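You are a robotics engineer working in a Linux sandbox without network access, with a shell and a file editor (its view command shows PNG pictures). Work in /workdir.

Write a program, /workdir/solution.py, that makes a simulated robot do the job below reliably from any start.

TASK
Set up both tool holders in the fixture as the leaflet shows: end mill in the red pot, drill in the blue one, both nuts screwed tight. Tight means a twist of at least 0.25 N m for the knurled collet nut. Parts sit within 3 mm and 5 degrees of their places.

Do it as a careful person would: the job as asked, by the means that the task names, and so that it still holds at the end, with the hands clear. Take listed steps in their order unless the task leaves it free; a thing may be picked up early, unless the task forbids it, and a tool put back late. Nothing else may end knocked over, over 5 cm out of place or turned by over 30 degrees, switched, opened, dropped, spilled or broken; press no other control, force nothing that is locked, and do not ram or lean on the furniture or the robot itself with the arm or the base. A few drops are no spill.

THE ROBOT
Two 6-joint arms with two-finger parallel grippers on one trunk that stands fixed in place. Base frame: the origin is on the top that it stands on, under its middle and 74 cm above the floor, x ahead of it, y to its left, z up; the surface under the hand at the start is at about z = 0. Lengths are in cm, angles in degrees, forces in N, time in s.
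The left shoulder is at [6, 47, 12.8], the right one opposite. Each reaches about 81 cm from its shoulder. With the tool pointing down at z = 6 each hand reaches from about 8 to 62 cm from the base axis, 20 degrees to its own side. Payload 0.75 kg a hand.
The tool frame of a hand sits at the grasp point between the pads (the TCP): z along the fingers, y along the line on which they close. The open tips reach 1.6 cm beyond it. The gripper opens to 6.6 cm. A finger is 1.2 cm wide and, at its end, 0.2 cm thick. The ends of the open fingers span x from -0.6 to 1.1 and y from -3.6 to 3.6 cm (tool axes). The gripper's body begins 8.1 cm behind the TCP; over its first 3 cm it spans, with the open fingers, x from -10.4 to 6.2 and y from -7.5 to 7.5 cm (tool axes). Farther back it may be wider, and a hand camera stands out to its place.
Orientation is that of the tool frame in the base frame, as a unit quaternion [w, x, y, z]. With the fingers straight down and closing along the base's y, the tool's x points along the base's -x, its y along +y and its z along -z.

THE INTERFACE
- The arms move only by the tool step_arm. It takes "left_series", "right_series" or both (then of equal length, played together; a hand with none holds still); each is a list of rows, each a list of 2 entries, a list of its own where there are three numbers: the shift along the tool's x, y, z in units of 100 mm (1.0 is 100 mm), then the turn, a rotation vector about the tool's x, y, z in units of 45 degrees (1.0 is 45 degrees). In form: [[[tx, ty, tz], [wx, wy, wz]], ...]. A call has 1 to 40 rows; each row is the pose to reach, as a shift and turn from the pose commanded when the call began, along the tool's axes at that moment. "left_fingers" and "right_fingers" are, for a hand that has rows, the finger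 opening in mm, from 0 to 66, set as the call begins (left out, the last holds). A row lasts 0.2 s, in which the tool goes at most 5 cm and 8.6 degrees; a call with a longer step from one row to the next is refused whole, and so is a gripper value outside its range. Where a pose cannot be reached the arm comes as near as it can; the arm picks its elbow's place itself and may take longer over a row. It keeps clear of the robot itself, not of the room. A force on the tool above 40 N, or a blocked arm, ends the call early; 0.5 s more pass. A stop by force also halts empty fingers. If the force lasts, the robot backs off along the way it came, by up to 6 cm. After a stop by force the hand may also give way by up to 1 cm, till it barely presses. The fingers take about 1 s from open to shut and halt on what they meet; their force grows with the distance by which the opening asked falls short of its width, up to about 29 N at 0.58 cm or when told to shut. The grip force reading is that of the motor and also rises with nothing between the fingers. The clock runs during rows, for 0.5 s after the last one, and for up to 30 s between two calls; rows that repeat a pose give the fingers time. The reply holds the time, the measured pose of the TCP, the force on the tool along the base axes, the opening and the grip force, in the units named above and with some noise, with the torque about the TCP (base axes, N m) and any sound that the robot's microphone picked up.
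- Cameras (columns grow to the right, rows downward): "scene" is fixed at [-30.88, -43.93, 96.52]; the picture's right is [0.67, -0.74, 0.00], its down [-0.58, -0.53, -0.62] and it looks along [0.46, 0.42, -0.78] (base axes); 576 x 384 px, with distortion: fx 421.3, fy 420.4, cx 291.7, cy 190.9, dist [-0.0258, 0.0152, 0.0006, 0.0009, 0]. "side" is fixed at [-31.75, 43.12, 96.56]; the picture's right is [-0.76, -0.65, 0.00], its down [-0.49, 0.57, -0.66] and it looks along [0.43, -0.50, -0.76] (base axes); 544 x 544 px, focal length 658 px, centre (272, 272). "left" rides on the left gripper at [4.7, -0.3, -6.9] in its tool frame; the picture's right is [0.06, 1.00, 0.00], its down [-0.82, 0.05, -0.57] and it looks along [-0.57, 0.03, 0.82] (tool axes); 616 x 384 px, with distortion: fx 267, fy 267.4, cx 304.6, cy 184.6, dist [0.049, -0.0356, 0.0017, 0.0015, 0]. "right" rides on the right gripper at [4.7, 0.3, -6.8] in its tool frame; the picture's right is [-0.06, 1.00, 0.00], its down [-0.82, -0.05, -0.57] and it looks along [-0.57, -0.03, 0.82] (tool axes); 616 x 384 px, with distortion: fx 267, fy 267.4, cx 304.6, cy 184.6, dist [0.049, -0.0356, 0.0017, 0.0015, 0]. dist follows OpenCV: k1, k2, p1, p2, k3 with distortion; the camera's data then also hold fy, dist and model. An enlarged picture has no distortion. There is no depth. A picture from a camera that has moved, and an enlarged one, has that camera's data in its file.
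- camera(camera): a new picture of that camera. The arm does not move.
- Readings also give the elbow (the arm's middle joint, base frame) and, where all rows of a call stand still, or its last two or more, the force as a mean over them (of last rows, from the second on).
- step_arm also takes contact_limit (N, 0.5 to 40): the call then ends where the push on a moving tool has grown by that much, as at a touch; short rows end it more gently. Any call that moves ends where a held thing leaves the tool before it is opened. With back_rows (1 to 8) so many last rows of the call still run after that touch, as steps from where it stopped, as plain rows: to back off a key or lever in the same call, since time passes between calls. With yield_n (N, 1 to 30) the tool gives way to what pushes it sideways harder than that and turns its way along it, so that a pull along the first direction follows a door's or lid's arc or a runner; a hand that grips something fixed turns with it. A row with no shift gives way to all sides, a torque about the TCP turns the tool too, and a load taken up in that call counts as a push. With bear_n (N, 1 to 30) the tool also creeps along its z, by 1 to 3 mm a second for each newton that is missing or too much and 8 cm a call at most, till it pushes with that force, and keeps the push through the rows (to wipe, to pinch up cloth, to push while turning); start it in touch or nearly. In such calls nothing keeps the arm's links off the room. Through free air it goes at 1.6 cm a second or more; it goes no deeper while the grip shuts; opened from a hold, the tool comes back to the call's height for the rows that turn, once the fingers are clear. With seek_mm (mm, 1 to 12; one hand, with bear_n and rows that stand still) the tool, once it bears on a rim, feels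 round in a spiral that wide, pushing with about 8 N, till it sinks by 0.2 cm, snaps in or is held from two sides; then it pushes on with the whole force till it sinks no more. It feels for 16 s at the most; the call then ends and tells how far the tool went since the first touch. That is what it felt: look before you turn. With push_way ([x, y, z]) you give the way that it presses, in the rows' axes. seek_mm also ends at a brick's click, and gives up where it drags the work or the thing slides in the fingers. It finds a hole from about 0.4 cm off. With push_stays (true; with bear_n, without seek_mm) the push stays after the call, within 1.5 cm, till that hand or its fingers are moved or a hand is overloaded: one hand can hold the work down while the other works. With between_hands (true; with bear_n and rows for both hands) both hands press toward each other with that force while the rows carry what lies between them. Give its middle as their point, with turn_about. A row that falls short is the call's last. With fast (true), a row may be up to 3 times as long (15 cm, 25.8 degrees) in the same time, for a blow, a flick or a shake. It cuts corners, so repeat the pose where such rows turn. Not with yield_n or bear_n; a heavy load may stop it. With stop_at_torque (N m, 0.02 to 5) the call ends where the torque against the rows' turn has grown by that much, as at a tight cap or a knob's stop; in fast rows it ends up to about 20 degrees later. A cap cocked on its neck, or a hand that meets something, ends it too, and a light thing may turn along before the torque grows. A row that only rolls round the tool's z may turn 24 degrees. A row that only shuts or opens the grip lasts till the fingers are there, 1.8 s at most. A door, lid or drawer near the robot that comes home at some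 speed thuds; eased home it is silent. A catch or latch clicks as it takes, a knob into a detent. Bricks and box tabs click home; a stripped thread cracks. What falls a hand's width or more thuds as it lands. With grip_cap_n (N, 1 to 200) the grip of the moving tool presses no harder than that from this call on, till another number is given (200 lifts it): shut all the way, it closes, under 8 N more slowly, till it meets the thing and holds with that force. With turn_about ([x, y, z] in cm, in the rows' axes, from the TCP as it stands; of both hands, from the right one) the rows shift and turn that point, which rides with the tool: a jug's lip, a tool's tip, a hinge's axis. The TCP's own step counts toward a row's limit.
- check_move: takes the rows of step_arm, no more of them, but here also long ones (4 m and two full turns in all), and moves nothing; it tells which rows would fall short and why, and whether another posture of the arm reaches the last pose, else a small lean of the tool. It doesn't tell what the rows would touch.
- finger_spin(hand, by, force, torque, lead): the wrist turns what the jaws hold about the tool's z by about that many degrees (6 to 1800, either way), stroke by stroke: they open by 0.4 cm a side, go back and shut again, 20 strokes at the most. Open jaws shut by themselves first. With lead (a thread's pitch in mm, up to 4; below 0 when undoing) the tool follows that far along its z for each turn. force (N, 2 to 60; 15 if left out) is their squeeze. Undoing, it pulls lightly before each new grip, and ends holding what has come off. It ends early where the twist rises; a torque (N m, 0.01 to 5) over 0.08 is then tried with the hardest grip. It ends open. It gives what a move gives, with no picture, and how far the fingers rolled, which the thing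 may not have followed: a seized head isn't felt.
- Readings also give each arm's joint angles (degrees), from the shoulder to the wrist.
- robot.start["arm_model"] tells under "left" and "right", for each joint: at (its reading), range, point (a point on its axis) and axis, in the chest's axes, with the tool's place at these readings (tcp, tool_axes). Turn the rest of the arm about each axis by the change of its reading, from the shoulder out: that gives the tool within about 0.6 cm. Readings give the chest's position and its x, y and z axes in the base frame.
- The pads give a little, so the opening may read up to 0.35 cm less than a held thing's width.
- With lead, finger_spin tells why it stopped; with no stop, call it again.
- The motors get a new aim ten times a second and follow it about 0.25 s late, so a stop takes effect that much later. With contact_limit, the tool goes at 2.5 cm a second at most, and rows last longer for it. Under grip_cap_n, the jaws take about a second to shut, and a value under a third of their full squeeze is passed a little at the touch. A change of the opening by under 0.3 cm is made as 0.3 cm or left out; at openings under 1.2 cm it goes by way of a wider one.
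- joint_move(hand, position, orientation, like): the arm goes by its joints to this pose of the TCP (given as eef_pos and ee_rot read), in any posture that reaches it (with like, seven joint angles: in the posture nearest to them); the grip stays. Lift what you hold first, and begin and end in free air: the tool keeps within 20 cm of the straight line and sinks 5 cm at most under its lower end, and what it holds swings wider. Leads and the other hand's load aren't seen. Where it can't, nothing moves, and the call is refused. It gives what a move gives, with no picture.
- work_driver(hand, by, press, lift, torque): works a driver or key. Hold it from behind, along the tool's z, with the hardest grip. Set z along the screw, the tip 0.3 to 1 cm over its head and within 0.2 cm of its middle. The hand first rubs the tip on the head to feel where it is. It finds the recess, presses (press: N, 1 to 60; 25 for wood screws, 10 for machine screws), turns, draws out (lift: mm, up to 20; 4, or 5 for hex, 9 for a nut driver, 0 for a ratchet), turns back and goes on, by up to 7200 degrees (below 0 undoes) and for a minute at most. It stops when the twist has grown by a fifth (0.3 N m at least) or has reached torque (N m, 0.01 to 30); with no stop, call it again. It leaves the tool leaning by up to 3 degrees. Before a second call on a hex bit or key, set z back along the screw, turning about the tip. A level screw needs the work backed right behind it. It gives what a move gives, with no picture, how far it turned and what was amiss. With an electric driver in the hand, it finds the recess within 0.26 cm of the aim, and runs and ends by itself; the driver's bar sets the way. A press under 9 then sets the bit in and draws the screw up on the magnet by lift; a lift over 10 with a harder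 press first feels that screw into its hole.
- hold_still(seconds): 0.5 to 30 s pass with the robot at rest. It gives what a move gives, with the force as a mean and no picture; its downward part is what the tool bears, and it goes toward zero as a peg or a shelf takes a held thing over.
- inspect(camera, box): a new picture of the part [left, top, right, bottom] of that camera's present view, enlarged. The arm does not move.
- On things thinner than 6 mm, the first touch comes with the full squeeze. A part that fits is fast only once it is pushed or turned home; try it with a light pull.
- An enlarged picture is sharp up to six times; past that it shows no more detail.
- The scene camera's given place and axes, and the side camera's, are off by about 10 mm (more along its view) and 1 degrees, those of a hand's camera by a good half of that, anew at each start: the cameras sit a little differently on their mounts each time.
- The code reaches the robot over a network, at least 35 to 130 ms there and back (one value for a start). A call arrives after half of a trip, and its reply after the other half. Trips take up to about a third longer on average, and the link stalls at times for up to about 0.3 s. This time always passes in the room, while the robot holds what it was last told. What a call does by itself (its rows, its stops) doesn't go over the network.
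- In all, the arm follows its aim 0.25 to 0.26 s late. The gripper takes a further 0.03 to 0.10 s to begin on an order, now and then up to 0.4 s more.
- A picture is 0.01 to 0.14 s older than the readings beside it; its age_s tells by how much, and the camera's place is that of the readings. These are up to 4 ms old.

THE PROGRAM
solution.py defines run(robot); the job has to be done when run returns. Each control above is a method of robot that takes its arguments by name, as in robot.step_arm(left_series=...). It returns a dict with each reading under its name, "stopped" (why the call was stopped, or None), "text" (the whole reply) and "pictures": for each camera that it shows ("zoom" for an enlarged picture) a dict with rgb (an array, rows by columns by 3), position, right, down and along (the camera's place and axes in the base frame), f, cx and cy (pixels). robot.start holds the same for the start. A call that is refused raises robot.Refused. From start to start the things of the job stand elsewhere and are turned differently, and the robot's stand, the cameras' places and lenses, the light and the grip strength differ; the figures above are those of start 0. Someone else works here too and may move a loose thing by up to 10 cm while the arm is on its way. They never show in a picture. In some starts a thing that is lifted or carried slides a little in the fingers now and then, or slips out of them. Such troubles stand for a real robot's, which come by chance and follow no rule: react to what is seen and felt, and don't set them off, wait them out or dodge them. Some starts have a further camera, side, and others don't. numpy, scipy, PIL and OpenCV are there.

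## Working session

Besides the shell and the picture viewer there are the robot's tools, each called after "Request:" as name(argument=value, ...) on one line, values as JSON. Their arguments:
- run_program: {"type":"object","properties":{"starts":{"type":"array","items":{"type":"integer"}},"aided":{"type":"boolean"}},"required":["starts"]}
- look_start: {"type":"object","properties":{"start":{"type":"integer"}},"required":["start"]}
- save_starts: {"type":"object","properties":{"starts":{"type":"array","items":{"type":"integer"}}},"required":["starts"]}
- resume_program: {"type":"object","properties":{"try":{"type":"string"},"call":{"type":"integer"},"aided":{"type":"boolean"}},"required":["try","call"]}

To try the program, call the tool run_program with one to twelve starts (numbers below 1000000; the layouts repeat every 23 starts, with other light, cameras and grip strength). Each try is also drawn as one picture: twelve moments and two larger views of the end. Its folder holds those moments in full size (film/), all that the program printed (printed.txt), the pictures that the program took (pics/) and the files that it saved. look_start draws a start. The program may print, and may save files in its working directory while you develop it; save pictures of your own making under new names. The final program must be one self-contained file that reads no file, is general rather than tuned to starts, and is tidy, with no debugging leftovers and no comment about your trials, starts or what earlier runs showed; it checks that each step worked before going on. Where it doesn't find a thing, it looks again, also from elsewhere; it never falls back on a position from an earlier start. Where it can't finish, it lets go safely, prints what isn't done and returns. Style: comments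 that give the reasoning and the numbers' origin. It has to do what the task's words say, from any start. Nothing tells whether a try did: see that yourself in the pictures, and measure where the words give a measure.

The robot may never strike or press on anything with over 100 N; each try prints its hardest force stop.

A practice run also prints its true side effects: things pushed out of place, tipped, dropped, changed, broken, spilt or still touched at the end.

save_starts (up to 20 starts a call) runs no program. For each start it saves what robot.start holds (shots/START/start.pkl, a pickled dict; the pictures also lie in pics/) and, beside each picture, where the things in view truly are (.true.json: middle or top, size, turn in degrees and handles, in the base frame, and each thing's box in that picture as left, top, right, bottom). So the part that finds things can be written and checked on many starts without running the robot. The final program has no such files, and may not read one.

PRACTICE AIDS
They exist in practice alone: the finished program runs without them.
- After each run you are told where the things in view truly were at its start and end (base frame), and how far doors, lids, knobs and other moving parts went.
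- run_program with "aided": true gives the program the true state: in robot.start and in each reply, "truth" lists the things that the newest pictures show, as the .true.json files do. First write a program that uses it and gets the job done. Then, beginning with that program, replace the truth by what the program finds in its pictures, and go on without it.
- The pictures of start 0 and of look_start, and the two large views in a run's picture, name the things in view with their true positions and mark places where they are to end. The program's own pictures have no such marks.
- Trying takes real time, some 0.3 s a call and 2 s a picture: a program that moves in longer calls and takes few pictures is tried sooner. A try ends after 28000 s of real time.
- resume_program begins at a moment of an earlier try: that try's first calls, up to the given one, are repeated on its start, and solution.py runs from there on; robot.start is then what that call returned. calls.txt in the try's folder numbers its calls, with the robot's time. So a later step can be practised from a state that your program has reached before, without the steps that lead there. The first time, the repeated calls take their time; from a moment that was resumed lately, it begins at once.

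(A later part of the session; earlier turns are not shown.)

```bash
cd /workdir && cat src/30_vision.py
```

```text
# ---------------------------------------------------------------------------------------------
# Seeing: colours say roughly where a solid is, edges say exactly where.
# ---------------------------------------------------------------------------------------------

def colour_features(rgb):
    """log(red/green), log(blue/green) and log brightness, at half size to calm the grain."""
    log = np.log(cv2.pyrDown(rgb.astype(np.float32)) + 4)
    return np.dstack([log[..., 0] - log[..., 1], log[..., 2] - log[..., 1], log.mean(-1)])


def table_colour(features, otherwise):
    """Features of the green table top, if a twentieth of the picture shows it."""
    green = (features[..., 0] < -0.14) & (features[..., 1] < 0.1) & (features[..., 2] > 3.6)
    return np.median(features[green], 0) if green.mean() > 0.05 else otherwise


class View:
    """A picture from a hand's camera, made free of distortion."""

    def __init__(self, picture, arm):
        self.arm, self.q, self.opening, self.load = arm, arm.q, arm.opening, arm.load
        self.f, self.centre = picture['f'], np.array([picture['cx'], picture['cy']])
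        self.rgb = np.ascontiguousarray(picture['rgb'])
        if picture.get('dist') is not None:
            lens, ideal = [np.array([[self.f, 0, self.centre[0]], [0, fy, self.centre[1]], [0, 0, 1]])
                           for fy in (picture['fy'], self.f)]
            self.rgb = cv2.undistort(self.rgb, lens, np.array(picture['dist'], float), None, ideal)
        self.smooth = cv2.GaussianBlur(self.rgb.astype(np.float32), (0, 0), 0.8)
        self.size = np.array(self.rgb.shape[1::-1])
        # An edge has to stand well clear of this camera's grain (grey levels per pixel).
        slope = np.linalg.norm(self.smooth[:, 2:] - self.smooth[:, :-2], axis=2) / 2
        self.faint = max(2.0, 3 * np.median(slope))
        self.place()

    def place(self):
        """Take the camera's pose from the arm's present calibration."""
        self.tool = self.arm.tool_at(self.q, self.load)
        self.T = self.tool @ self.arm.mount
        self.eye = self.T[:3, 3]

    def project(self, points):
        """Pixels of points given in the camera's frame."""
        return self.f * points[..., :2] / np.maximum(points[..., 2:], 1e-3) + self.centre

    def cells(self, points):
        """Row and column of points in the half-size maps, and which lie in the picture."""
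        uv = self.project(points)
        inside = ((uv > 3) & (uv < self.size - 4)).all(-1)
        cell = (np.where(inside[..., None], uv, 0) / 2 + 0.5).astype(int)
        return cell[..., 1], cell[..., 0], inside

    @cached_property
    def rays(self):
        vu = grid(np.arange(0, self.size[1], 2), np.arange(0, self.size[0], 2))
        return unit(np.c_[(vu[:, ::-1] - self.centre) / self.f, np.ones(len(vu))])

    def as_map(self, values):
        return values.reshape((self.size[::-1] + 1) // 2)

    @cached_property
    def cover(self):
        """Distance to the hand's own fingers in each cell, their outline widened by 4 px."""
        mount = self.arm.mount
        depth = make_fingers(self.opening).cast(mount[:3, 3], rotate(mount, self.rays))[0]
        return cv2.erode(self.as_map(np.minimum(depth, 1e3)).astype(np.float32), np.ones((5, 5)))

    def shows(self, points):
        """Which points (camera frame) are in the picture and not behind a finger."""
        row, column, inside = self.cells(points)
        return inside & (np.linalg.norm(points, axis=-1) < self.cover[row, column])

    @cached_property
    def likeness(self):
        """Log likelihood of each paint in each cell; a twentieth of the cells may be anything."""
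        features = colour_features(self.rgb)
        features -= table_colour(features, self.arm.table_colour)
        maps = np.array([np.exp(-0.5 * (((features - mean) / spread) ** 2).sum(-1)) / np.prod(spread)
                         for mean, spread in PAINTS.values()])
        return np.log(maps + 0.05 * maps[PAINT['other']] + 0.05).astype(np.float32)

    def expect(self, known):
        """Work out how much better each paint explains each cell than the known things do."""
        rays = rotate(self.T, self.rays)
        depth, paint = np.full(len(rays), 1e3), np.full(len(rays), PAINT['other'])
        for thing in known:
            hit, colour = thing.cast(self.eye, rays)
            paint = np.where(hit < depth, colour, paint)
            depth = np.minimum(hit, depth)
        paint = self.as_map(paint)
        # A cell is explained by what is expected within one cell of it, or, 3 less well, by
        # anything at all.
        anything = self.likeness.max(0)
        explained = anything - 3
        for index in np.unique(paint):
            near = cv2.dilate((paint == index).astype(np.uint8), np.ones((3, 3))) > 0
            like = self.likeness[index] if index < PAINT['paper'] else anything - 0.7
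            explained = np.where(near, np.maximum(explained, like), explained)
        self.evidence = np.clip(self.likeness - explained, -3, 3) / 3
        self.depth = np.minimum(self.as_map(depth) + 0.2, self.cover)

    @cached_property
    def edge_distance(self):
        """For 8 edge directions, the distance in px from each cell to the nearest such edge."""
        gx, gy = (cv2.Sobel(self.smooth, cv2.CV_32F, *order) / 8 for order in ((1, 0), (0, 1)))
        channel = (gx * gx + gy * gy).argmax(-1)[..., None]
        gx, gy = (np.take_along_axis(g, channel, -1)[..., 0] for g in (gx, gy))
        edge = cv2.Canny((gx * 40).astype(np.int16), (gy * 40).astype(np.int16),
                         25 * self.faint, 50 * self.faint, L2gradient=True) > 0
        sector = np.arctan2(gx, -gy) / np.pi * 8
        masks = [~(edge & (np.abs(wrap(sector - k, 8)) < 0.85)) for k in range(8)]
        return np.array([cv2.distanceTransform(mask.astype(np.uint8), cv2.DIST_L2, 3)
                         for mask in masks]).clip(0, 30).astype(np.float16)

    def glimpse(self, solid, local):
        """For poses in the camera's frame: the colour evidence at the solid's 64 points, which
        of these show, their paints, its 64 edge rows, and the area that it turns to the camera."""
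        bearing = ((inverse(local)[:, :3, 3] - solid.middle) @ BEARINGS.T).argmax(1)
        points, paints, edges, area = (part[bearing] for part in solid.glimpses)
        points = place(local, points)
        row, column, seen = self.cells(points)
        seen &= np.linalg.norm(points, axis=-1) < self.depth[row, column]
        return self.evidence[paints, row, column] * seen, seen, paints, edges, area

    def rate(self, solid, poses, reach=None):
        """How well the solid fits here at each pose, from -1 to 1: by colour, and by edges
        within reach px if that is given. What is hidden or out of the picture counts 0."""
        local = inverse(self.T) @ poses
        evidence, _, _, edges, area = self.glimpse(solid, local)
        score = evidence.mean(1) * area
        if reach is None:
            return score
        points = place(local, edges[..., :3])
        row, column, seen = self.cells(points)
        seen &= np.linalg.norm(points, axis=-1) < self.depth[row, column] + 0.2
        uv = self.project(points)
        along = self.project(points + 0.01 * rotate(local, edges[..., 3:])) - uv
        sector = np.round(heading(along) / np.pi * 8).astype(int) % 8
        uv = np.where(seen[..., None], uv + 0.5, 0).astype(int)
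        near = 1 - np.minimum(self.edge_distance[sector, uv[..., 1], uv[..., 0]] / reach, 1)
        return (score + 2 * ((near - 0.25) * seen).mean(1)) / 2

    def edge_offsets(self, uv, normals, reach):
        """Distance along each normal to the likeliest edge within reach px, nan for none."""
        steps = np.arange(-reach - 1, reach + 1.01, 0.5)
        lines = uv[:, None] + normals[:, None] * steps[:, None]
        aside = normals[:, None, ::-1] * (1.5, -1.5)
        profile = sum(cv2.remap(self.smooth, (lines + k * aside).astype(np.float32), None,
                                cv2.INTER_LINEAR, borderMode=cv2.BORDER_REPLICATE)
                      for k in (-1, 0, 1)) / 3
        slope = np.linalg.norm(profile[:, 2:] - profile[:, :-2], axis=2)
        before, here, after = slope[:, :-2], slope[:, 1:-1], slope[:, 2:]
        peak = (here >= before) & (here > after) & (here > self.faint)
        merit = peak * np.minimum(here, 20) * np.exp(-0.5 * (steps[2:-2] / (0.6 * reach)) ** 2)
        best = np.arange(len(uv)), merit.argmax(1)
        bend = np.minimum(before + after - 2 * here, -1e-6)[best]
        offset = steps[2:-2][best[1]] + 0.25 * (before - after)[best] / bend
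        return np.where(merit[best] > 0, offset, np.nan)

    def edge_errors(self, solid, T, others, reach):
        """For the solid's visible edge points: px to the picture's edges, and how these change
        with a twist of the solid about its middle, along the world's axes."""
        rows = solid.outline(place(inverse(T), self.eye))
        world = place(T, rows[:, :3])
        local = place(inverse(self.T), world)
        seen = self.shows(local) if others is not None else self.cells(local)[2]
        for thing in others or ():
            seen[seen] = ~thing.hides(self.eye, world[seen])
        if not seen.any():
            return np.zeros(0), np.zeros((0, 6))
        world, local = world[seen], local[seen]
        uv = self.project(local)
        along = unit(self.project(local + 0.01 * rotate(inverse(self.T) @ T, rows[seen, 3:])) - uv)
        normals = along[:, ::-1] * (1, -1)
        slope = np.c_[normals, -(normals * local[:, :2]).sum(1) / local[:, 2]] * self.f / local[:, 2:]
        slope = rotate(self.T, slope)
        lever = world - place(T, solid.middle)
        return self.edge_offsets(uv, normals, reach), np.c_[slope, np.cross(lever, slope)]


def nudged(solid, T, x):
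    """The pose T after the twists x about the solid's middle, along the world's axes."""
    middle = pose(place(T, solid.middle))
    return middle @ twist(x) @ inverse(middle) @ T


def rate(solid, poses, views, reach=None):
    return sum(view.rate(solid, poses, reach) for view in views)


def agreement(solid, T, views, mark):
    """The mean evidence for the paint mark (or for all) where the solid at T would show it.
    Near views count for far more, as small patches blur into their surroundings from afar."""
    evidence, seen, paints = np.array(
        [view.glimpse(solid, inverse(view.T) @ T[None])[:3] for view in views]).swapaxes(0, 1)
    distances = np.linalg.norm([view.eye - place(T, solid.middle) for view in views], axis=1)
    marked = seen * (30 / np.maximum(distances, 15)[:, None, None]) ** 4
    if mark is not None:
        marked *= paints == PAINT[mark]
    return (evidence * marked).sum() / (marked.sum() + 1)


def freedom(solid, T, frame, sizes):
    """A spread for the solid at T, from the sizes of its twists about another frame's axes."""
    axes = frame[:3, :3]
    lever = place(T, solid.middle) - frame[:3, 3]
    return np.block([[axes, np.cross(axes.T, lever).T], [np.zeros((3, 3)), axes]]) * sizes


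def polish(solid, poses, views, spread):
    """The best pose near the given ones, by random trials that close in on it round by round."""
    for reach, scale, keep in ((10, 1, 12), (7, 0.5, 8), (5, 0.25, 5), (4, 0.12, 3), (3, 0.06, 1)):
        parents = poses[RNG.integers(len(poses), size=400)]
        steps = RNG.normal(size=(400, 6)) @ spread.T * scale
        poses = np.concatenate([poses, nudged(solid, parents, steps)])
        scores = rate(solid, poses, views, reach)
        poses = poses[np.argsort(-scores)[:keep]]
    return poses[0], scores.max()


class Fit:
    """A solid's pose fitted to edges. The columns of spread are twists that it may be off by.

    support is the share of its visible edge points that lie within a pixel of a picture's edge,
    count their number, and weight the inverse covariance of the twist that the edges give."""

    def __init__(self, solid, guess, views, others, spread, reaches=(5, 4, 3, 2, 2)):
        prior = np.linalg.inv(spread @ spread.T)
        self.T, moved = guess, np.zeros(6)
        for reach in reaches:
            errors, slopes = map(np.concatenate, zip(
                *[view.edge_errors(solid, self.T, others, reach) for view in views]))
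            found = np.isfinite(errors)
            errors, slopes, step = errors[found], slopes[found], np.zeros(6)
            for _ in range(4):
                # Cauchy weights, as some matches are wrong. Neighbours err alike, so one point
                # is trusted to 1 px only, though it is found to about a quarter of that.
                trust = 1 / (1 + ((errors - slopes @ step) / (0.25 * reach)) ** 2)
                self.weight = slopes.T @ (trust[:, None] * slopes)
                step = np.linalg.solve(self.weight + prior, slopes.T @ (trust * errors) - prior @ moved)
            self.T, moved = nudged(solid, self.T, step), moved + step
        self.count = len(found)
        self.support = (np.abs(errors - slopes @ step) < 1).sum() / max(self.count, 1)


def resting(solid, heights, tilts=(0,), yaws=1):
    """Poses with the solid's middle over the origin at these heights, leaning by these degrees."""
    height, tilt, yaw = grid(heights, tilts, np.arange(yaws) * 2 * np.pi / yaws).T
    return pose(np.outer(height, Z)) @ spin(Z, yaw) @ spin(Y, tilt * DEG) @ pose(-solid.middle)


def search(solid, rests, spots, views, spread, count=3):
    """The best few poses for a solid, trying each rest at each spot (x, y).

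    Spots where the pictures show nothing new in the solid's colours are passed over."""
    paints = np.unique(solid.paints[solid.paints != PAINT['other']])
    heights = place(rests, solid.middle)[:, 2].round(1)
    novelty = [cv2.blur(view.evidence[paints].max(0), (3, 3)) for view in views]
    poses = []
    for height in np.unique(heights):
        points, hope = np.c_[spots, np.full(len(spots), height)], 0
        for view, novel in zip(views, novelty):
            local = place(inverse(view.T), points)
            row, column, seen = view.cells(local)
            seen &= np.linalg.norm(local, axis=1) < view.depth[row, column] + solid.radius / 3
            hope = hope + novel[row, column] * seen
        best = np.argsort(-hope)[:min((hope > 0).sum(), 4000 // (heights == height).sum())]
        poses.append((pose(points[best] * (1, 1, 0))[:, None] @ rests[heights == height]).reshape(-1, 4, 4))
    poses = np.concatenate(poses)
    if not len(poses):
        return []
    scores, middles, found = rate(solid, poses, views), place(poses, solid.middle), []
    while len(found) < count and len(poses):
        near = np.linalg.norm(middles - middles[scores.argmax()], axis=1) < 0.4 * solid.radius
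        T, score = polish(solid, poses[near][np.argsort(-scores[near])[:8]], views, spread)
        found.append((score, T))
        poses, scores, middles = poses[~near], scores[~near], middles[~near]
    return [T for _, T in sorted(found, key=lambda item: -item[0])]
```

```bash
cd /workdir && cat src/40_arm.py
```

```text
# ---------------------------------------------------------------------------------------------
# The arms. Lengths, ranges and joint order are those of robot.start["arm_model"].
# Joints: waist, shoulder, elbow, forearm roll, wrist pitch, wrist roll.
# ---------------------------------------------------------------------------------------------

UPPER_ARM, FOREARM, HAND = np.array([5.955, 0, 30]), 30.0, 20.0
JOINT_AXES = (2, 1, 1, 2, 1, 2)
LINKS = pose([(0, 0, 0), (0, 0, 0), UPPER_ARM, (0, 0, FOREARM), (0, 0, 0), (0, 0, 0)])
# The ranges, less 4 degrees so that an aim may lead the joint. The elbow, straight at 11
# degrees, is kept bent.
LOWEST = np.array([-171, -100, 24, -171, -101, -171]) * DEG
HIGHEST = np.array([171, 66, 174, 171, 122, 171]) * DEG
WIDE_OPEN = 6.6


def link_frames(q):
    """The frames of the six links and of the tool, seen from the shoulder."""
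    frames, T = [], np.eye(4)
    for j, axis in enumerate(JOINT_AXES):
        a, b = (axis + 1) % 3, (axis + 2) % 3
        link = np.tile(LINKS[j], q.shape[:-1] + (1, 1))
        link[..., a, a] = link[..., b, b] = np.cos(q[..., j])
        link[..., b, a] = np.sin(q[..., j])
        link[..., a, b] = -link[..., b, a]
        T = T @ link
        frames.append(T)
    return np.stack(frames + [T @ pose(HAND * Z)], -3)


def joint_angles(T):
    """Joints for tool poses seen from the shoulder, elbow up and wrist bent down; nan if too far."""
    wrist = T[..., :3, 3] - HAND * T[..., :3, 2]
    out, far = np.hypot(wrist[..., 0], wrist[..., 1]), np.linalg.norm(wrist, axis=-1)
    length, bend = np.linalg.norm(UPPER_ARM), np.arctan2(UPPER_ARM[0], UPPER_ARM[2])
    cosine = (far ** 2 + length ** 2 - FOREARM ** 2) / (2 * far * length)
    upper = np.arctan2(out, wrist[..., 2]) - np.arccos(np.clip(cosine, -1, 1))
    fore = np.arctan2(out - length * np.sin(upper), wrist[..., 2] - length * np.cos(upper))
    M = inverse(spin(Z, heading(wrist)) @ spin(Y, fore)) @ T
    q = np.stack([heading(wrist), upper - bend, fore - upper + bend, heading(M[..., :2, 2]),
                  np.arccos(np.clip(M[..., 2, 2], -1, 1)), np.arctan2(M[..., 2, 1], -M[..., 2, 0])], -1)
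    return np.where(np.abs(cosine)[..., None] < 1, q, np.nan)


def jacobian(frames):
    """Twist of the tool (shift of the TCP, turn) per radian of each joint, one joint a row."""
    axes = np.stack([frames[..., j, :3, axis] for j, axis in enumerate(JOINT_AXES)], -2)
    return np.concatenate([np.cross(axes, frames[..., 6:, :3, 3] - frames[..., :6, :3, 3]), axes], -1)


def gravity_torques(q, load):
    """N m on each joint. Link masses (kg) are rough; the calibration scales what they cause."""
    frames = link_frames(q)
    axes, torques = jacobian(frames)[..., 3:], 0
    for link, middle, mass in ((1, (3, 0, 21), 0.8), (2, (0, 0, 16), 0.75), (5, (-1, 0, 10), 0.8),
                               (5, (0, 0, HAND), load)):
        lever = place(frames[..., link, :, :], middle)[..., None, :] - frames[..., :6, :3, 3]
        arm = (np.cross(Z, lever) * axes).sum(-1) * (np.arange(6) <= link)
        torques = torques + 0.098 * np.asarray(mass)[..., None] * arm
    return torques


def told_camera(picture):
    axes = np.array([picture[axis] for axis in ('right', 'down', 'along')]).T
    return pose(picture['position'], Rotation.from_matrix(axes).as_rotvec())


def balls(points, radius):
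    points = np.asarray(points, float).reshape(-1, 3)
    return np.c_[points, np.full(len(points), radius)]


@lru_cache(maxsize=32)
def body_balls(opening):
    """Balls (x, y, z, radius) that cover the upper arm, the forearm and the hand, by frame."""
    upper = np.vstack([balls(grid((0,), (0,), (14, 18, 22, 26)), 2.2),
                       balls(grid((0, 3, 6), (-1.8, 1.8), (30,)), 2.2)])
    fore = balls(grid((0,), (0,), np.linspace(2, 30, 8)), 4)
    fingers = []
    for back in (0, 0.4, 0.8, 1.3, 1.9, 2.6, 3.4, 4.3, 5.3, 6.4, 7.5, 8.7):
        low, high = finger_corners(back)[[0, 3]]
        counts = np.ceil((high - low)[:2] / (0.5 + 0.15 * back)).astype(int) + 1
        section = grid(*map(np.linspace, low[:2], high[:2], counts), low[2:])
        fingers.append(section[((section == low) | (section == high))[:, :2].any(1)])
    fingers = np.vstack(fingers) + (0, opening / 2, 0)
    # The body is the box that the robot's description gives; then the wrist motor and the camera.
    body = grid(np.linspace(-9.2, 5, 9), np.linspace(-6.3, 6.3, 8), (-9.3, -11.5))
    hand = [balls([fingers, fingers * (1, -1, 1)], 0), balls(body, 1.2),
            balls(grid((-4, 0), (-2, 2), (-15, -19)), 4), balls(grid((5.4,), (-1, 1), (-7.9,)), 2.3)]
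    return {1: upper, 2: fore, 6: np.vstack(hand)}


class Arm:
    """One arm: what it reads, where it truly is, and how to make it go where it should.

    q always means joint readings. The readings are off by degrees, so true poses come from a
    model with joint offsets, give under load, and shifts of the foot and of the camera, which is
    fitted anew whenever the hand's camera sees the fixture."""

    # Expected sizes of the model's terms: offsets, give per N m, foot twist, camera twist.
    SPREAD = np.r_[[4 * DEG] * 6, np.array([0.01, 0.15, 0.2, 1, 1, 0.01]) * DEG,
                   [0.8] * 3, [0.7 * DEG] * 3, [0.04] * 3, [0.2 * DEG] * 3]

    def __init__(self, robot, side):
        self.robot, self.side = robot, side
        self.sign = 1 if side == 'left' else -1
        self.shoulder = pose((6, 47 * self.sign, 12.8))
        self.terms, self.sightings, self.load = np.zeros(24), [], 0.0
        self.read(robot.start)
        self.lose_aim()
        picture = robot.start['pictures'][side]
        self.told_mount = inverse(self.nominal(self.q)) @ told_camera(picture)
        self.seat = self.mount = self.told_mount
        self.table_colour = table_colour(colour_features(picture['rgb']), np.array([-0.27, -0.09, 4.4]))
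        self.first_view = View(picture, self)

    def nominal(self, q):
        return self.shoulder @ link_frames(q)[..., 6, :, :]

    def read(self, reply):
        """Take the readings. Joints and tool pose are both rounded, so they are averaged."""
        self.reply = reply
        q = np.delete(reply[self.side + '_joint angles'], 2) * DEG
        q *= np.where([1, 0, 0, 1, 0, 1], -self.sign, 1)
        frames = self.shoulder @ link_frames(q)
        turn = Rotation.from_quat(np.roll(reply[self.side + '_ee_rot'], -1))
        miss = np.r_[reply[self.side + '_eef_pos'] - frames[6, :3, 3],
                     (turn * Rotation.from_matrix(frames[6, :3, :3]).inv()).as_rotvec()]
        scale = 0.03 * DEG / np.r_[[0.01] * 3, [0.04 * DEG] * 3]
        J = jacobian(frames) * scale
        self.q = q + np.linalg.solve(J @ J.T + np.eye(6), J @ (miss * scale))
        self.opening = reply[self.side + '_grip_width']
        self.squeeze = reply[self.side + '_grasp_force']

    # -- where the arm truly is ---------------------------------------------------------------

    def frames_at(self, q, load, terms=None):
        terms = self.terms if terms is None else terms
        true = q + terms[..., :6] + terms[..., 6:12] * gravity_torques(q, load)
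        return (self.shoulder @ twist(terms[..., 12:18]))[..., None, :, :] @ link_frames(true)

    def tool_at(self, q, load):
        return self.frames_at(q, load)[..., 6, :, :]

    @property
    def tool(self):
        return self.tool_at(self.q, self.load)

    def solve(self, T):
        """The readings at which the tool truly is at T; nan where it cannot get there."""
        true = joint_angles(inverse(self.shoulder @ twist(self.terms[12:18])) @ T)
        q = true - self.terms[:6]
        for _ in range(2):
            q = true - self.terms[:6] - self.terms[6:12] * gravity_torques(q, self.load)
        # A nearly straight wrist would make the two roll joints whirl, so that is ruled out too.
        good = ((q > LOWEST) & (q < HIGHEST)).all(-1) & (q[..., 4] > 14 * DEG)
        return np.where(good[..., None], q, np.nan)

    def look(self, box=None):
        if box is None:
            reply = self.robot.camera(camera=self.side)
        else:
            reply = self.robot.inspect(camera=self.side, box=box)
        picture = reply['pictures'][self.side if box is None else 'zoom']
        # The joints creep a little at rest; the picture's own data say where they are now.
        self.q = joint_angles(inverse(self.shoulder) @ told_camera(picture) @ inverse(self.told_mount))
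        return View(picture, self)

    def find_mount(self, view):
        """Find where the camera sits on the hand, from the fingers in its picture."""
        edges, best = FingerEdges(view.opening), None
        # The mount is off by up to 1.5 cm, or 50 px, so the fit begins from the best of many shifts.
        shifts = grid(*[np.linspace(-1.6, 1.6, 17)] * 3)
        local = place(inverse(self.mount) @ pose(shifts), edges.rows[::3, :3])
        uv = view.project(local)
        along = view.project(local + 0.01 * rotate(inverse(self.mount), edges.rows[::3, 3:])) - uv
        u, v = np.moveaxis(np.clip(uv + 0.5, 0, view.size - 1).astype(int), -1, 0)
        distance = view.edge_distance[np.round(heading(along) / np.pi * 8).astype(int) % 8, v, u]
        for shift in shifts[np.argsort(np.minimum(distance, 8).mean(1, dtype=float))[:6]]:
            fit = Fit(edges, view.tool @ pose(shift), [view], None,
                      np.diag([0.5] * 3 + [0.4 * DEG] * 3), reaches=(8, 5, 3, 2, 2))
            best = fit if best is None or fit.support > best.support else best
        if best.support > 0.7:
            self.seat = self.mount = inverse(best.T) @ view.T
            view.place()
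        return best.support > 0.7

    def misfits(self, terms, stands):
        """For rows of model terms and fixture poses: the sightings' errors, in standard deviations.

        The model misses by about 0.5 mm and 0.15 degrees, but alike at like postures; so the
        newest sighting is trusted most, and the model is exact where the hand is now."""
        q, load, seen, covariance = map(np.array, zip(*self.sightings))
        apart = np.minimum(np.abs(q - q[-1]).max(1) / (20 * DEG), 1)
        apart[:-1] = np.maximum(apart[:-1], 0.4)
        miss = (0.1 + apart)[:, None] * np.r_[[0.05] * 3, [0.15 * DEG] * 3]
        whiten = np.linalg.inv(np.linalg.cholesky(covariance + miss[..., None] ** 2 * np.eye(6)))
        cameras = self.frames_at(q, load, terms)[..., 6, :, :] @ self.seat @ twist(terms[..., 18:])
        errors = (whiten @ untwist(inverse(cameras) @ stands @ inverse(seen))[..., None])[..., 0]
        # A sighting that is over 5 deviations off is probably wrong, and counts for less.
        return (errors / np.sqrt(1 + (errors[0] ** 2).sum(1) / 25)[:, None]).reshape(len(terms), -1)

    def add_sighting(self, view, fit):
        """Note the fixture's pose in the camera's frame, with the covariance of a twist there."""
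        lever = place(inverse(view.T), place(fit.T, FIXTURE.middle))
        R = view.T[:3, :3].T
        A = np.block([[R, np.cross(lever, R.T).T], [np.zeros((3, 3)), R]])
        covariance = A @ np.linalg.inv(fit.weight + np.eye(6) * 1e-2) @ A.T
        self.sightings.append((view.q, view.load, inverse(view.T) @ fit.T, covariance))

    # -- moving -------------------------------------------------------------------------------

    def lead(self, q, way):
        """How far the aims must lead the joints to drag them to q, each going its way (+1, -1).

        Measured with small steps: the soft servos sag with the torque on them, and friction,
        which grows with that torque, holds a joint till the aim is some tenths of a degree away."""
        torque = gravity_torques(q, self.load)
        sag = torque * (0, 0.2, 0.08, 0.4, 0.3, 0)
        band = np.array([0.16, 0.52, 0.1, 0.12, 0.19, 0.21]) + np.abs(torque) * (0, 0.09, 0.1, 0.09, 0, 0)
        return (way * band - sag) * DEG

    def lose_aim(self):
        """After a stop the robot's own aim is unknown; begin again from the likeliest."""
        self.way, self.moves = np.zeros(6), 0
        self.aim = self.q + self.lead(self.q, self.way)

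    def send(self, aims, opening=None, **options):
        """Play joint aims as rows. True unless the robot stopped early."""
        for first in range(0, len(aims), 40):
            chunk = aims[first:first + 40]
            steps = untwist(inverse(self.nominal(self.aim)) @ self.nominal(chunk))
            rows = (steps / np.repeat([10, 45 * DEG], 3)).reshape(-1, 2, 3).tolist()
            options[self.side + '_series'] = rows
            if opening is not None:
                options[self.side + '_fingers'] = float(np.clip(opening, 0, WIDE_OPEN) * 10)
            self.read(self.robot.step_arm(**options))
            if self.reply['stopped'] or 'out of reach' in self.reply['text']:
                self.lose_aim()
                return False
            self.aim = chunk[-1]
        return True

    def follow(self, path, speed=20.0, free=True, **options):
        """Go through the joint waypoints at up to speed cm/s. Rows count from the robot's own
        aim, which is never told: after a move through free air, the readings correct it."""
        path, aims = np.vstack([self.q, path]), [self.aim]
        moved = np.zeros(6, bool)
        for a, b in zip(path, path[1:]):
            moving = np.abs(b - a) > 0.02 * DEG
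            self.way, moved = np.where(moving, np.sign(b - a), self.way), moved | moving
            leg = np.linspace(a, b, 2 + int(np.abs(b - a).max() / (2 * DEG)))
            aims += list(np.where(moved, leg + self.lead(leg, self.way), self.aim))
        aims = np.array(aims)
        poses = self.nominal(aims)
        steps = untwist(inverse(poses[:-1]) @ poses[1:])
        # A row lasts 0.2 s and may turn 8.6 degrees; slow moves turn more slowly too.
        cost = np.maximum(np.linalg.norm(steps[:, :3], axis=1) / (0.2 * speed),
                          np.linalg.norm(steps[:, 3:], axis=1) / (min(7.5, 1.5 + 0.5 * speed) * DEG))
        cost = np.r_[0, np.cumsum(cost + 1e-9)]
        # Easing in and out keeps the soft arm and what hangs in the fingers from swinging.
        count = int(np.ceil(cost[-1])) + 2
        pace = np.minimum(np.minimum(np.arange(count), np.arange(count)[::-1]) + 1, 3) / 3
        times = np.r_[np.cumsum(pace) / pace.sum(), 1] * cost[-1]
        done = self.send(np.array([np.interp(times, cost, joint) for joint in aims.T]).T, **options)
        if done and free:
            self.moves += 1
            self.aim = self.aim - moved * (path[-1] - self.q) / min(self.moves + 0.1, 3)
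        return done

    def line(self, goal, start=None):
        """Joint waypoints along which the tool goes straight to the goal; nan where it cannot."""
        start = self.tool if start is None else start
        step = untwist(inverse(start) @ goal)
        count = 1 + int(max(np.linalg.norm(step[:3]) / 1.0, np.linalg.norm(step[3:]) / (4 * DEG)))
        return self.solve(start @ twist(np.linspace(0, 1, count + 1)[1:, None] * step))

    def nudge(self, joints, by):
        """Move some joints a little from where they are, and leave the others' aims alone."""
        self.aim = self.aim.copy()
        self.aim[joints] = (self.q + self.lead(self.q, self.way))[joints]
        q = self.q.copy()
        q[joints] += by
        return self.follow([q], speed=4, free=False)

    def settle(self, point, target, tolerance):
        """Bring a point that rides with the tool to the target. False if something holds it up.

        A joint that moves lands about 0.1 degrees off, so those with the shortest levers do the
        work: forearm roll and wrist pitch, and the shoulder only if the height is off."""
        for _ in range(8):
            frames = self.frames_at(self.q, self.load)
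            miss = target - place(frames[6], point)
            if np.linalg.norm(miss) > 1.0:
                return False
            count = 3 if abs(miss[2]) > 0.15 else 2
            if count == 2 and np.linalg.norm(miss[:2]) < tolerance:
                break
            frames[6] = frames[6] @ pose(point)
            joints = [3, 4, 1][:count]
            J = jacobian(frames)[joints, :count]
            if not self.nudge(joints, np.linalg.solve(J @ J.T + 4 * np.eye(count), J @ miss[:count])):
                return False
        return np.linalg.norm(target - place(self.tool, point)) < 0.3

    def fingers(self, opening, force=200):
        """Open to that many cm, or shut (0) with at most that many N."""
        return self.send(np.array([self.aim]), opening, grip_cap_n=force)

    def clearance(self, qs, things, opening=None, carried=None):
        """The least gap between arm and things at each of the postures qs.

        carried are more balls, in the tool's frame. The upper arm stands on the arm's own foot."""
        frames = self.frames_at(qs, self.load)
        body = dict(body_balls(round(self.opening if opening is None else opening, 1)))
        if carried is not None:
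            body[6] = np.vstack([body[6], carried])
        points = np.concatenate([place(frames[:, link], b[:, :3]) for link, b in body.items()], 1)
        radii = np.concatenate([b[:, 3] for b in body.values()])
        gaps = points[..., 2] - radii
        # The robot refuses to bring a hand within about 6 cm of its own upper arm's axis.
        hand = place(inverse(frames[:, 1]) @ frames[:, 6], body[6][:, :3])
        own = np.linalg.norm(hand - np.clip(hand[..., 2:], 0, 30) * Z, axis=-1) - body[6][:, 3] - 6
        gaps[:, 0] = np.minimum(gaps[:, 0], own.min(1))
        for thing in things:
            gaps = np.minimum(gaps, thing.gap(points.reshape(-1, 3)).reshape(len(qs), -1) - radii)
        return gaps.min(1)


def calibrate(arms, fixture, free):
    """Fit the arms' models to their sightings, and with free also the fixture's place."""
    spread = np.r_[np.tile(Arm.SPREAD, len(arms)), np.array([10, 10, 1]) * (1 if free else 1e-6)]
    x = np.r_[np.concatenate([arm.terms for arm in arms]), 0, 0, 0] / spread
    trials = 1e-4 * np.vstack([0 * x, np.eye(len(x))])[:, None]

    def unpack(x):
        values = x * spread
        stand = fixture.T @ pose(values[..., -3:] * (1, 1, 0), values[..., -3:] * Z)
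        return np.split(values[..., :-3], len(arms), -1), stand

    for _ in range(4):
        terms, stands = unpack(x + trials)
        errors = np.hstack([arm.misfits(own, stands) for arm, own in zip(arms, terms)])
        J = (errors[1:] - errors[0]) / 1e-4
        x = x - np.linalg.solve(J @ J.T + np.eye(len(x)), J @ errors[0] + x)
    terms, fixture.T = unpack(x)
    for arm, own in zip(arms, terms):
        arm.terms, arm.mount = own, arm.seat @ twist(own[18:])
```

```bash
cd /workdir && cat src/50_bench.py
```

```text
# ---------------------------------------------------------------------------------------------
# The bench: what is known of it, getting about over it, and finding things on it.
# ---------------------------------------------------------------------------------------------

class Stuck(Exception):
    """A step could not be done this time."""


def area(xs, ys, step):
    return grid(np.arange(*xs, step), np.arange(*ys, step))


# How far a guess may be off (shift, turn): for what stands flat, and for what may lean or lie.
FLAT = np.diag([1, 1, 0.02, 0.002, 0.002, 0.12])
LOOSE = np.diag([0.6, 0.6, 0.5, 0.15, 0.15, 0.15])
SMALL = np.diag([0.4, 0.4, 0.2, 0.05, 0.05, 0.15])

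# To find a thing: its solid, the paint that tells it from others, its rests (on the table, on the
# board, in the board's holes or in the stand), the spots to try, and how coarse these tries are.
Kind = namedtuple('Kind', 'solid mark rests spots spread')
LEFT_SIDE, RIGHT_SIDE = area((-12, 42), (-18, 46), 1.0), area((-6, 40), (-46, 12), 0.5)
KINDS = {
    'leaflet': Kind(LEAFLET, 'paper', resting(LEAFLET, [13.3], yaws=36), area((32, 54), (-28, 16), 2), FLAT),
    'board': Kind(BOARD, 'cream', resting(BOARD, [1.18], yaws=24)[:12], area((0, 36), (-42, -8), 1.5), FLAT),
    'stand': Kind(STAND, 'cream', resting(STAND, [4.41], yaws=24)[:12], area((-4, 38), (0, 38), 1.5), FLAT),
}
for colour, coat in (('blue', 'gold'), ('red', 'violet')):
    collet, cutter = COLLETS[colour], CUTTERS[colour]
    KINDS[colour, 'holder'] = Kind(HOLDER, None, np.concatenate(
        [resting(HOLDER, [6.45, 8]), resting(HOLDER, [2.2], [78, 90], 24)]), LEFT_SIDE, LOOSE)
    KINDS[colour, 'collet'] = Kind(collet, colour, np.concatenate(
        [resting(collet, [1.7, 2.5, 3.8]), resting(collet, [1.15, 3.25], [83], 12)]), RIGHT_SIDE, SMALL)
    KINDS[colour, 'cutter'] = Kind(cutter, coat, np.concatenate(
        [resting(cutter, [4.9]), resting(cutter, [0.5, 2.6], [90], 24)]), RIGHT_SIDE, SMALL)
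    KINDS[colour, 'nut'] = Kind(NUT, 'black', resting(NUT, [1.2, 3.3]), RIGHT_SIDE, SMALL)

# Until it is found, the leaflet may be anywhere at the back. Parts may be moved at any time, so
# the hands travel above a standing holder's height on the left and a cutter's on the right.
UNSEEN_LEAFLET = Thing(Solid([block('other', (28, 58), (-42, 28), (0, 27.5))]))
LITTER = [Thing(Solid([block('other', (-14, 42), ys, (-20, top))]))
          for ys, top in (((-4, 44), 13.5), ((-44, 0), 9))]


def tool_attitude(arm, point, tilt=0.0, lean=0.0, roll=0.0):
    """The tool pointing down over a point, tilted outward, leant sideways and rolled."""
    bearing = heading(point - arm.shoulder[:3, 3])
    return spin(Z, bearing) @ spin(Y, np.pi - tilt) @ spin(X, lean) @ spin(Z, roll)


def effort(a, b):
    """Roughly the seconds that a move from the joints a to b takes."""
    return (np.abs(b - a) * (3.0, 3.0, 2.5, 1.6, 1.6, 1.6)).max(-1)


def duration(path):
    return effort(path[:-1], path[1:]).sum()


def join_trees(trees, clear):
    """Grow two lists of paths, each from one end of a move, toward random postures till they meet."""
    ends = np.array([tree[0][0] for tree in trees])
    low = np.maximum(ends.min(0) - np.array([20, 25, 40, 40, 40, 60]) * DEG, LOWEST)
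    high = np.minimum(ends.max(0) + np.array([20, 25, 40, 40, 40, 60]) * DEG, HIGHEST)
    low[4] = max(low[4], 15 * DEG)

    def nearest(tree, q):
        return tree[effort(np.array([path[-1] for path in tree]), q).argmin()]

    for turn in range(600):
        target = RNG.uniform(low, high)
        branch = nearest(trees[turn % 2], target)
        q = branch[-1] + (target - branch[-1]) * min(1, 0.7 / effort(branch[-1], target))
        if clear(branch[-1], q):
            trees[turn % 2].append(branch + [q])
            a, b = (nearest(tree, q) for tree in trees)
            if clear(a[-1], b[-1]):
                return np.array(a + b[::-1])
    return None


def shortened(path, clear):
    """The path with random corners cut."""
    for _ in range(30):
        i, j = np.sort(RNG.integers(len(path) - 1, size=2))
        a, b = (path[k] + RNG.choice([0, 0.5, 1]) * (path[k + 1] - path[k]) for k in (i, j))
        cut = np.vstack([path[:i + 1], a, b, path[j + 1:]])
        if duration(cut) < duration(path) - 0.05 and clear(a, b):
            path = cut[np.r_[True, effort(cut[:-1], cut[1:]) > 1e-9]]
    return path


def at_rest(name, T):
    """A small part that is nearly upright is exactly so, on the table, in the board or on it."""
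    if name[1] not in BOARD_PLACES or T[2, 2] < np.cos(12 * DEG):
        return T
    middle, floors = place(T, KINDS[name].solid.middle), np.array([0, 0.8, 2.08])
    floor = floors[np.abs(floors - T[2, 3]).argmin()]
    return pose((middle[0], middle[1], floor)) if abs(floor - T[2, 3]) < 0.5 else T


def some(points, count):
    return points[RNG.permutation(len(points))[:count]]


class Bench:
    """things are the places of all that is found, views the pictures that still hold good,
    and held is the name of what is in a hand, with its pose in the tool's frame."""

    def __init__(self, robot):
        self.left, self.right = Arm(robot, 'left'), Arm(robot, 'right')
        self.things, self.views, self.held = {}, [], {}

    def known(self, *but):
        return [thing for name, thing in self.things.items() if name not in but] + FEET + ROOM

    def obstacles(self, *but):
        return self.known(*but, *self.held) + ([] if 'leaflet' in self.things else [UNSEEN_LEAFLET])

    def cargo(self):
        """Balls round what is held, in the tool's frame."""
        for name, grip in self.held.items():
            solid = KINDS[name].solid
            along = np.linspace(solid.low[2], solid.high[2], 7)
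            return balls(place(grip, np.outer(along, Z)), solid.high[1])
        return None

    # -- getting about ------------------------------------------------------------------------

    def route(self, arm, goal, margin=2.0):
        """Joint waypoints to the goal that keep the margin, or None.

        The margin allows for the sag and lag of a moving arm. Over an end that is itself nearer
        to something, the path need only not come nearer still."""
        ends = np.array([arm.q, goal])
        tools = arm.tool_at(ends, arm.load)
        rules = [(things, cargo, slope, arm.clearance(ends, things, carried=cargo) - 0.3)
                 for things, cargo, slope in ((LITTER, None, 1.0), (self.obstacles(), self.cargo(), 0.15))]

        def clear(a, b):
            qs = np.linspace(a, b, 3 + int(effort(a, b) / 0.1))
            away = np.linalg.norm(arm.tool_at(qs, arm.load)[:, None, :2, 3] - tools[:, :2, 3], axis=2)
            return all((arm.clearance(qs[k::3], things, carried=cargo)
                        >= np.minimum(margin, (gaps + slope * away[k::3]).min(1))).all()
                       for k in range(3) for things, cargo, slope, gaps in rules)

        # Mostly it is enough to rise at the one end and come down at the other.
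        trees = []
        for end, tool in zip(ends, tools):
            rises = arm.solve(pose(np.outer((3, 6, 10, 15, 20), Z)) @ tool)
            trees.append([[end]] + [[end, q] for q in rises if np.isfinite(q).all() and clear(end, q)])
        paths = [np.array(a + b[::-1]) for a, b in product(*trees)]
        for path, (a, b) in sorted(zip(paths, product(*trees)), key=lambda item: duration(item[0])):
            if clear(a[-1], b[-1]):
                return path[1:]
        path = join_trees(trees, clear)
        return None if path is None else shortened(path, clear)[1:]

    def move(self, arm, path, speed, **options):
        if path is None or not np.isfinite(path).all():
            raise Stuck(f'no clear way for the {arm.side} arm')
        if not arm.follow(path, speed, **options):
            raise Stuck(f'the {arm.side} arm was stopped ({arm.reply["stopped"] or "out of reach"})')

    def travel(self, arm, goal, speed=20.0, **options):
        path = self.route(arm, goal)
        self.move(arm, self.route(arm, goal, margin=1.0) if path is None else path, speed, **options)

    def park(self, arm):
        """High at the arm's own side, where it is in nobody's way."""
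        goal = np.array([-5 * arm.sign, 0, 75, 0, 105, 0]) * DEG
        if effort(arm.q, goal) > 0.2:
            self.travel(arm, goal)

    def use(self, arm):
        """Only one arm is over the bench at a time."""
        self.park(self.left if arm is self.right else self.right)
        return arm

    # -- looking ------------------------------------------------------------------------------

    def sees(self, view, camera, points, but=()):
        """Which points a hand's camera at this pose would show, its fingers as in the view."""
        seen = view.shows(place(inverse(camera), points))
        for thing in self.known(*but):
            seen[seen] = ~thing.hides(camera[:3, 3], points[seen])
        return seen

    def look_at(self, arm, points, distance, earlier=(), but=(), slant=0.0):
        """Take a picture of the points, as near and as slanted as asked if there is room for that."""
        for scale, least in ((1, slant), (1.25, slant / 2), (1.6, 0)):
            for q in self.viewpoints(arm, points, distance * scale, earlier, but, least):
                path = self.route(arm, q)
                if path is not None:
                    self.move(arm, path, 20, opening=WIDE_OPEN)
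                    return self.look(arm)
        raise Stuck(f'no place for the {arm.side} hand to look from')

    def viewpoints(self, arm, points, distance, earlier, but, slant):
        """The best few postures in which the camera shows the points, and from another side than
        in the earlier views. slant is the least angle of the line of sight from the vertical."""
        need, before = np.ones(len(points)), []
        for view in earlier:
            rays = points - view.eye
            seen = self.sees(view, view.T, points, but) & (np.linalg.norm(rays, axis=1) < 1.6 * distance)
            need = need * np.where(seen, 0.45, 1)
            before.append((seen, rays))
        count = 800
        aims = points[RNG.choice(len(points), count, p=need / need.sum())]
        aims = (aims + np.average(points, 0, need)) / 2
        attitudes = RNG.uniform(-1, 1, (3, count)) * [[50], [35], [140]] * DEG
        cameras = tool_attitude(arm, aims, *attitudes) @ arm.mount
        # The upper middle of the picture, 15 degrees off the camera's axis, is clear of the fingers.
        sight = rotate(cameras, [(0, -0.26, 0.97)])[:, 0]
        cameras[:, :3, 3] = aims - sight * distance * RNG.uniform(0.9, 1.35, (count, 1))
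        qs = arm.solve(cameras @ inverse(arm.mount))
        slants = angle_between(sight, -Z)
        good = np.flatnonzero(np.isfinite(qs[:, 0]) & (slants >= slant) & (slants < 60 * DEG))
        if len(good):
            good = good[arm.clearance(qs[good], self.obstacles() + LITTER, WIDE_OPEN) > 2.0][:80]
        merit = np.zeros(len(good))
        for i, k in enumerate(good):
            rays = points - cameras[k, :3, 3]
            worth = need * self.sees(arm.first_view, cameras[k], points, but)
            worth *= np.minimum(1, 1.2 * distance / np.linalg.norm(rays, axis=1)) ** 2
            for seen, old in before:
                worth *= np.where(seen, np.minimum(1, 0.2 + angle_between(rays, old) / (35 * DEG)), 1)
            merit[i] = worth.sum() / (6 + effort(arm.q, qs[k]))
        return qs[good[np.argsort(-merit)[:min(3, (merit > 0).sum())]]]

    def look_over(self, arm, name, earlier=(), slant=0.0):
        """Take a close picture of a thing whose place is known."""
        thing = self.things[name]
        points = place(thing.T, some(thing.solid.creases[:, :3], 40))
        return self.look_at(arm, points, 18 + thing.solid.radius, earlier, [name], slant)

    def look(self, arm):
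        """Take a picture; where it shows the fixture, that sharpens the arm's calibration."""
        view = arm.look()
        for name, grip in self.held.items():
            self.things[name].T = view.tool @ grip
        fit = self.sight_fixture(view) if len(arm.sightings) < 3 else Fit(
            FIXTURE, self.things['fixture'].T, [view], self.known('fixture'), LOOSE / 3)
        view.anchored = fit is not None and fit.support > 0.62 and fit.count > 80
        if view.anchored:
            flat = pose(fit.T[:3, 3] * (1, 1, 0), heading(fit.T[:3, 0]) * Z)
            fixture = self.things.setdefault('fixture', Thing(FIXTURE, flat))
            arm.add_sighting(view, fit)
            # Once other things are placed by it, the fixture's place is no longer open to change.
            free = len(self.things) == 1
            arms = [one for one in (self.left, self.right) if one.sightings] if free else [arm]
            calibrate(arms, fixture, free)
            view.place()
        self.views.append(view)
        return view

    def sight_fixture(self, view):
        """Search a view for the fixture. An uncalibrated hand may point 10 degrees off, which is
        7 cm sideways and 3 cm in height at the table."""
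        view.expect([TABLE] + FEET + ROOM)
        rests = resting(FIXTURE, FIXTURE.middle[2] + np.array([-3, 0, 3]), yaws=20)
        if 'fixture' in self.things:
            rests = rests[angle_between(rests[:, :3, 0], self.things['fixture'].T[:3, 0]) < 30 * DEG]
        found = search(FIXTURE, rests, area((0, 34), (-26, 16), 1.5), [view], LOOSE * 1.5)
        fits = [Fit(FIXTURE, T, [view], ROOM, LOOSE * 2, (8, 6, 4, 3, 2, 2)) for T in found]
        # True fits score 1.3 to 1.8 in edges and colours together, chance fits under 1.1.
        scores = [(fit.support + view.rate(FIXTURE, fit.T[None])[0]) * (fit.count > 250) for fit in fits]
        return fits[np.argmax(scores)] if max(scores, default=0) > 1.25 else None

    def get_bearings(self, arm):
        """Find the camera's mount and the fixture, and calibrate the arm on four sightings."""
        mounted, views = arm.find_mount(arm.first_view), []
        for _ in range(10):
            if 'fixture' in self.things:
                points = place(self.things['fixture'].T, some(FIXTURE.creases[:, :3], 50))
            else:
                points = np.insert(area((6, 28), (-16, 6), 4), 2, 4, axis=1)
            views.append(self.look_at(arm, points, 32, views, ['fixture'], 15 * DEG))
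            if not mounted:
                arm.sightings.clear()
                mounted = arm.find_mount(views[-1])
            if len(arm.sightings) >= 4:
                return
        raise Stuck(f'the {arm.side} hand cannot make out its fingers and the fixture')

    # -- finding ------------------------------------------------------------------------------

    def candidates(self, name, views, last):
        """Poses for a thing, the likeliest first: near its last one, at its places on the board,
        and only then anywhere on its side of the bench."""
        solid, _, rests, spots, spread = KINDS[name]
        guesses = [] if last is None else [last.T]
        if name[1] in BOARD_PLACES and 'board' in self.things:
            guesses += list(self.things['board'].T @ pose(BOARD_PLACES[name[1]]))
        polished = [polish(solid, T[None], views, spread * 0.6) for T in guesses]
        yield from (T for T, score in sorted(polished, key=lambda item: -item[1]) if score > 0)
        yield from search(solid, rests, spots, views, spread, 4)

    def spot(self, name, last=None, doubted=()):
        """Search the views for a thing. Its likeliest pose or None, and whether that is sure."""
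        solid, mark, _, _, spread = KINDS[name]
        views, others = self.views[-14:], self.known(name)
        for view in views:
            view.place()
            view.expect([TABLE] + others)
        for T in self.candidates(name, views, last) if views else ():
            # The right part agrees by 0.4 or more in a near view, a wrong one by -0.4 or less.
            middle, share = place(T, solid.middle), agreement(solid, T, views, mark)
            taken = any(twin.solid is solid and np.linalg.norm(middle - twin.middle) < 2.5 for twin in others)
            if share < -0.3 or taken or sum(np.linalg.norm(middle - point) < 1.5 for point in doubted) > 2:
                continue
            # From beyond 35 cm a small part is only a dozen pixels wide.
            votes = [view for view in views if view.rate(solid, T[None], 3)[0] > 0.2
                     and np.linalg.norm(view.eye - middle) < 32 + 2 * solid.radius]
            if max(view.rate(solid, T[None], 3)[0] for view in views) < 0.2:
                continue
            rays = np.array([view.eye - middle for view in votes])
            if share < 0.2 or len(votes) < 2 or angle_between(rays[:, None], rays).max() < 25 * DEG:
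                return T, False
            fit = Fit(solid, T, votes, others, spread / 2)
            return at_rest(name, fit.T), fit.support > 0.5
        return None, False

    def find(self, arm, name, last=None):
        """Look about till a thing is found: where it seems to be (three times at most for one
        place), round where it last was, and then all over its side of the bench."""
        kind, doubted = KINDS[name], []
        for attempt in range(16):
            T, sure = self.spot(name, last, doubted)
            if sure:
                self.things[name] = Thing(kind.solid, T)
                return
            points, distance, slant = np.insert(kind.spots, 2, 2, axis=1), 32, 0
            if T is not None and attempt % 4 < 3:
                doubted.append(place(T, kind.solid.middle))
                points, distance, slant = place(T, kind.solid.creases[:, :3]), 18 + kind.solid.radius, 25 * DEG
            elif last is not None and attempt < 5:
                points = points[np.argsort(np.linalg.norm(points - last.middle, axis=1))[:len(points) // 6]]
            self.look_at(self.use(arm), some(points, 120), distance, self.views, slant=slant)
        raise Stuck(f'the {describe(name)} is not to be seen')


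def describe(name):
    if isinstance(name, str):
        return name
    colour, part = name
    return {'red': 'end mill', 'blue': 'drill'}[colour] if part == 'cutter' else f'{part} for the {colour} pot'
```

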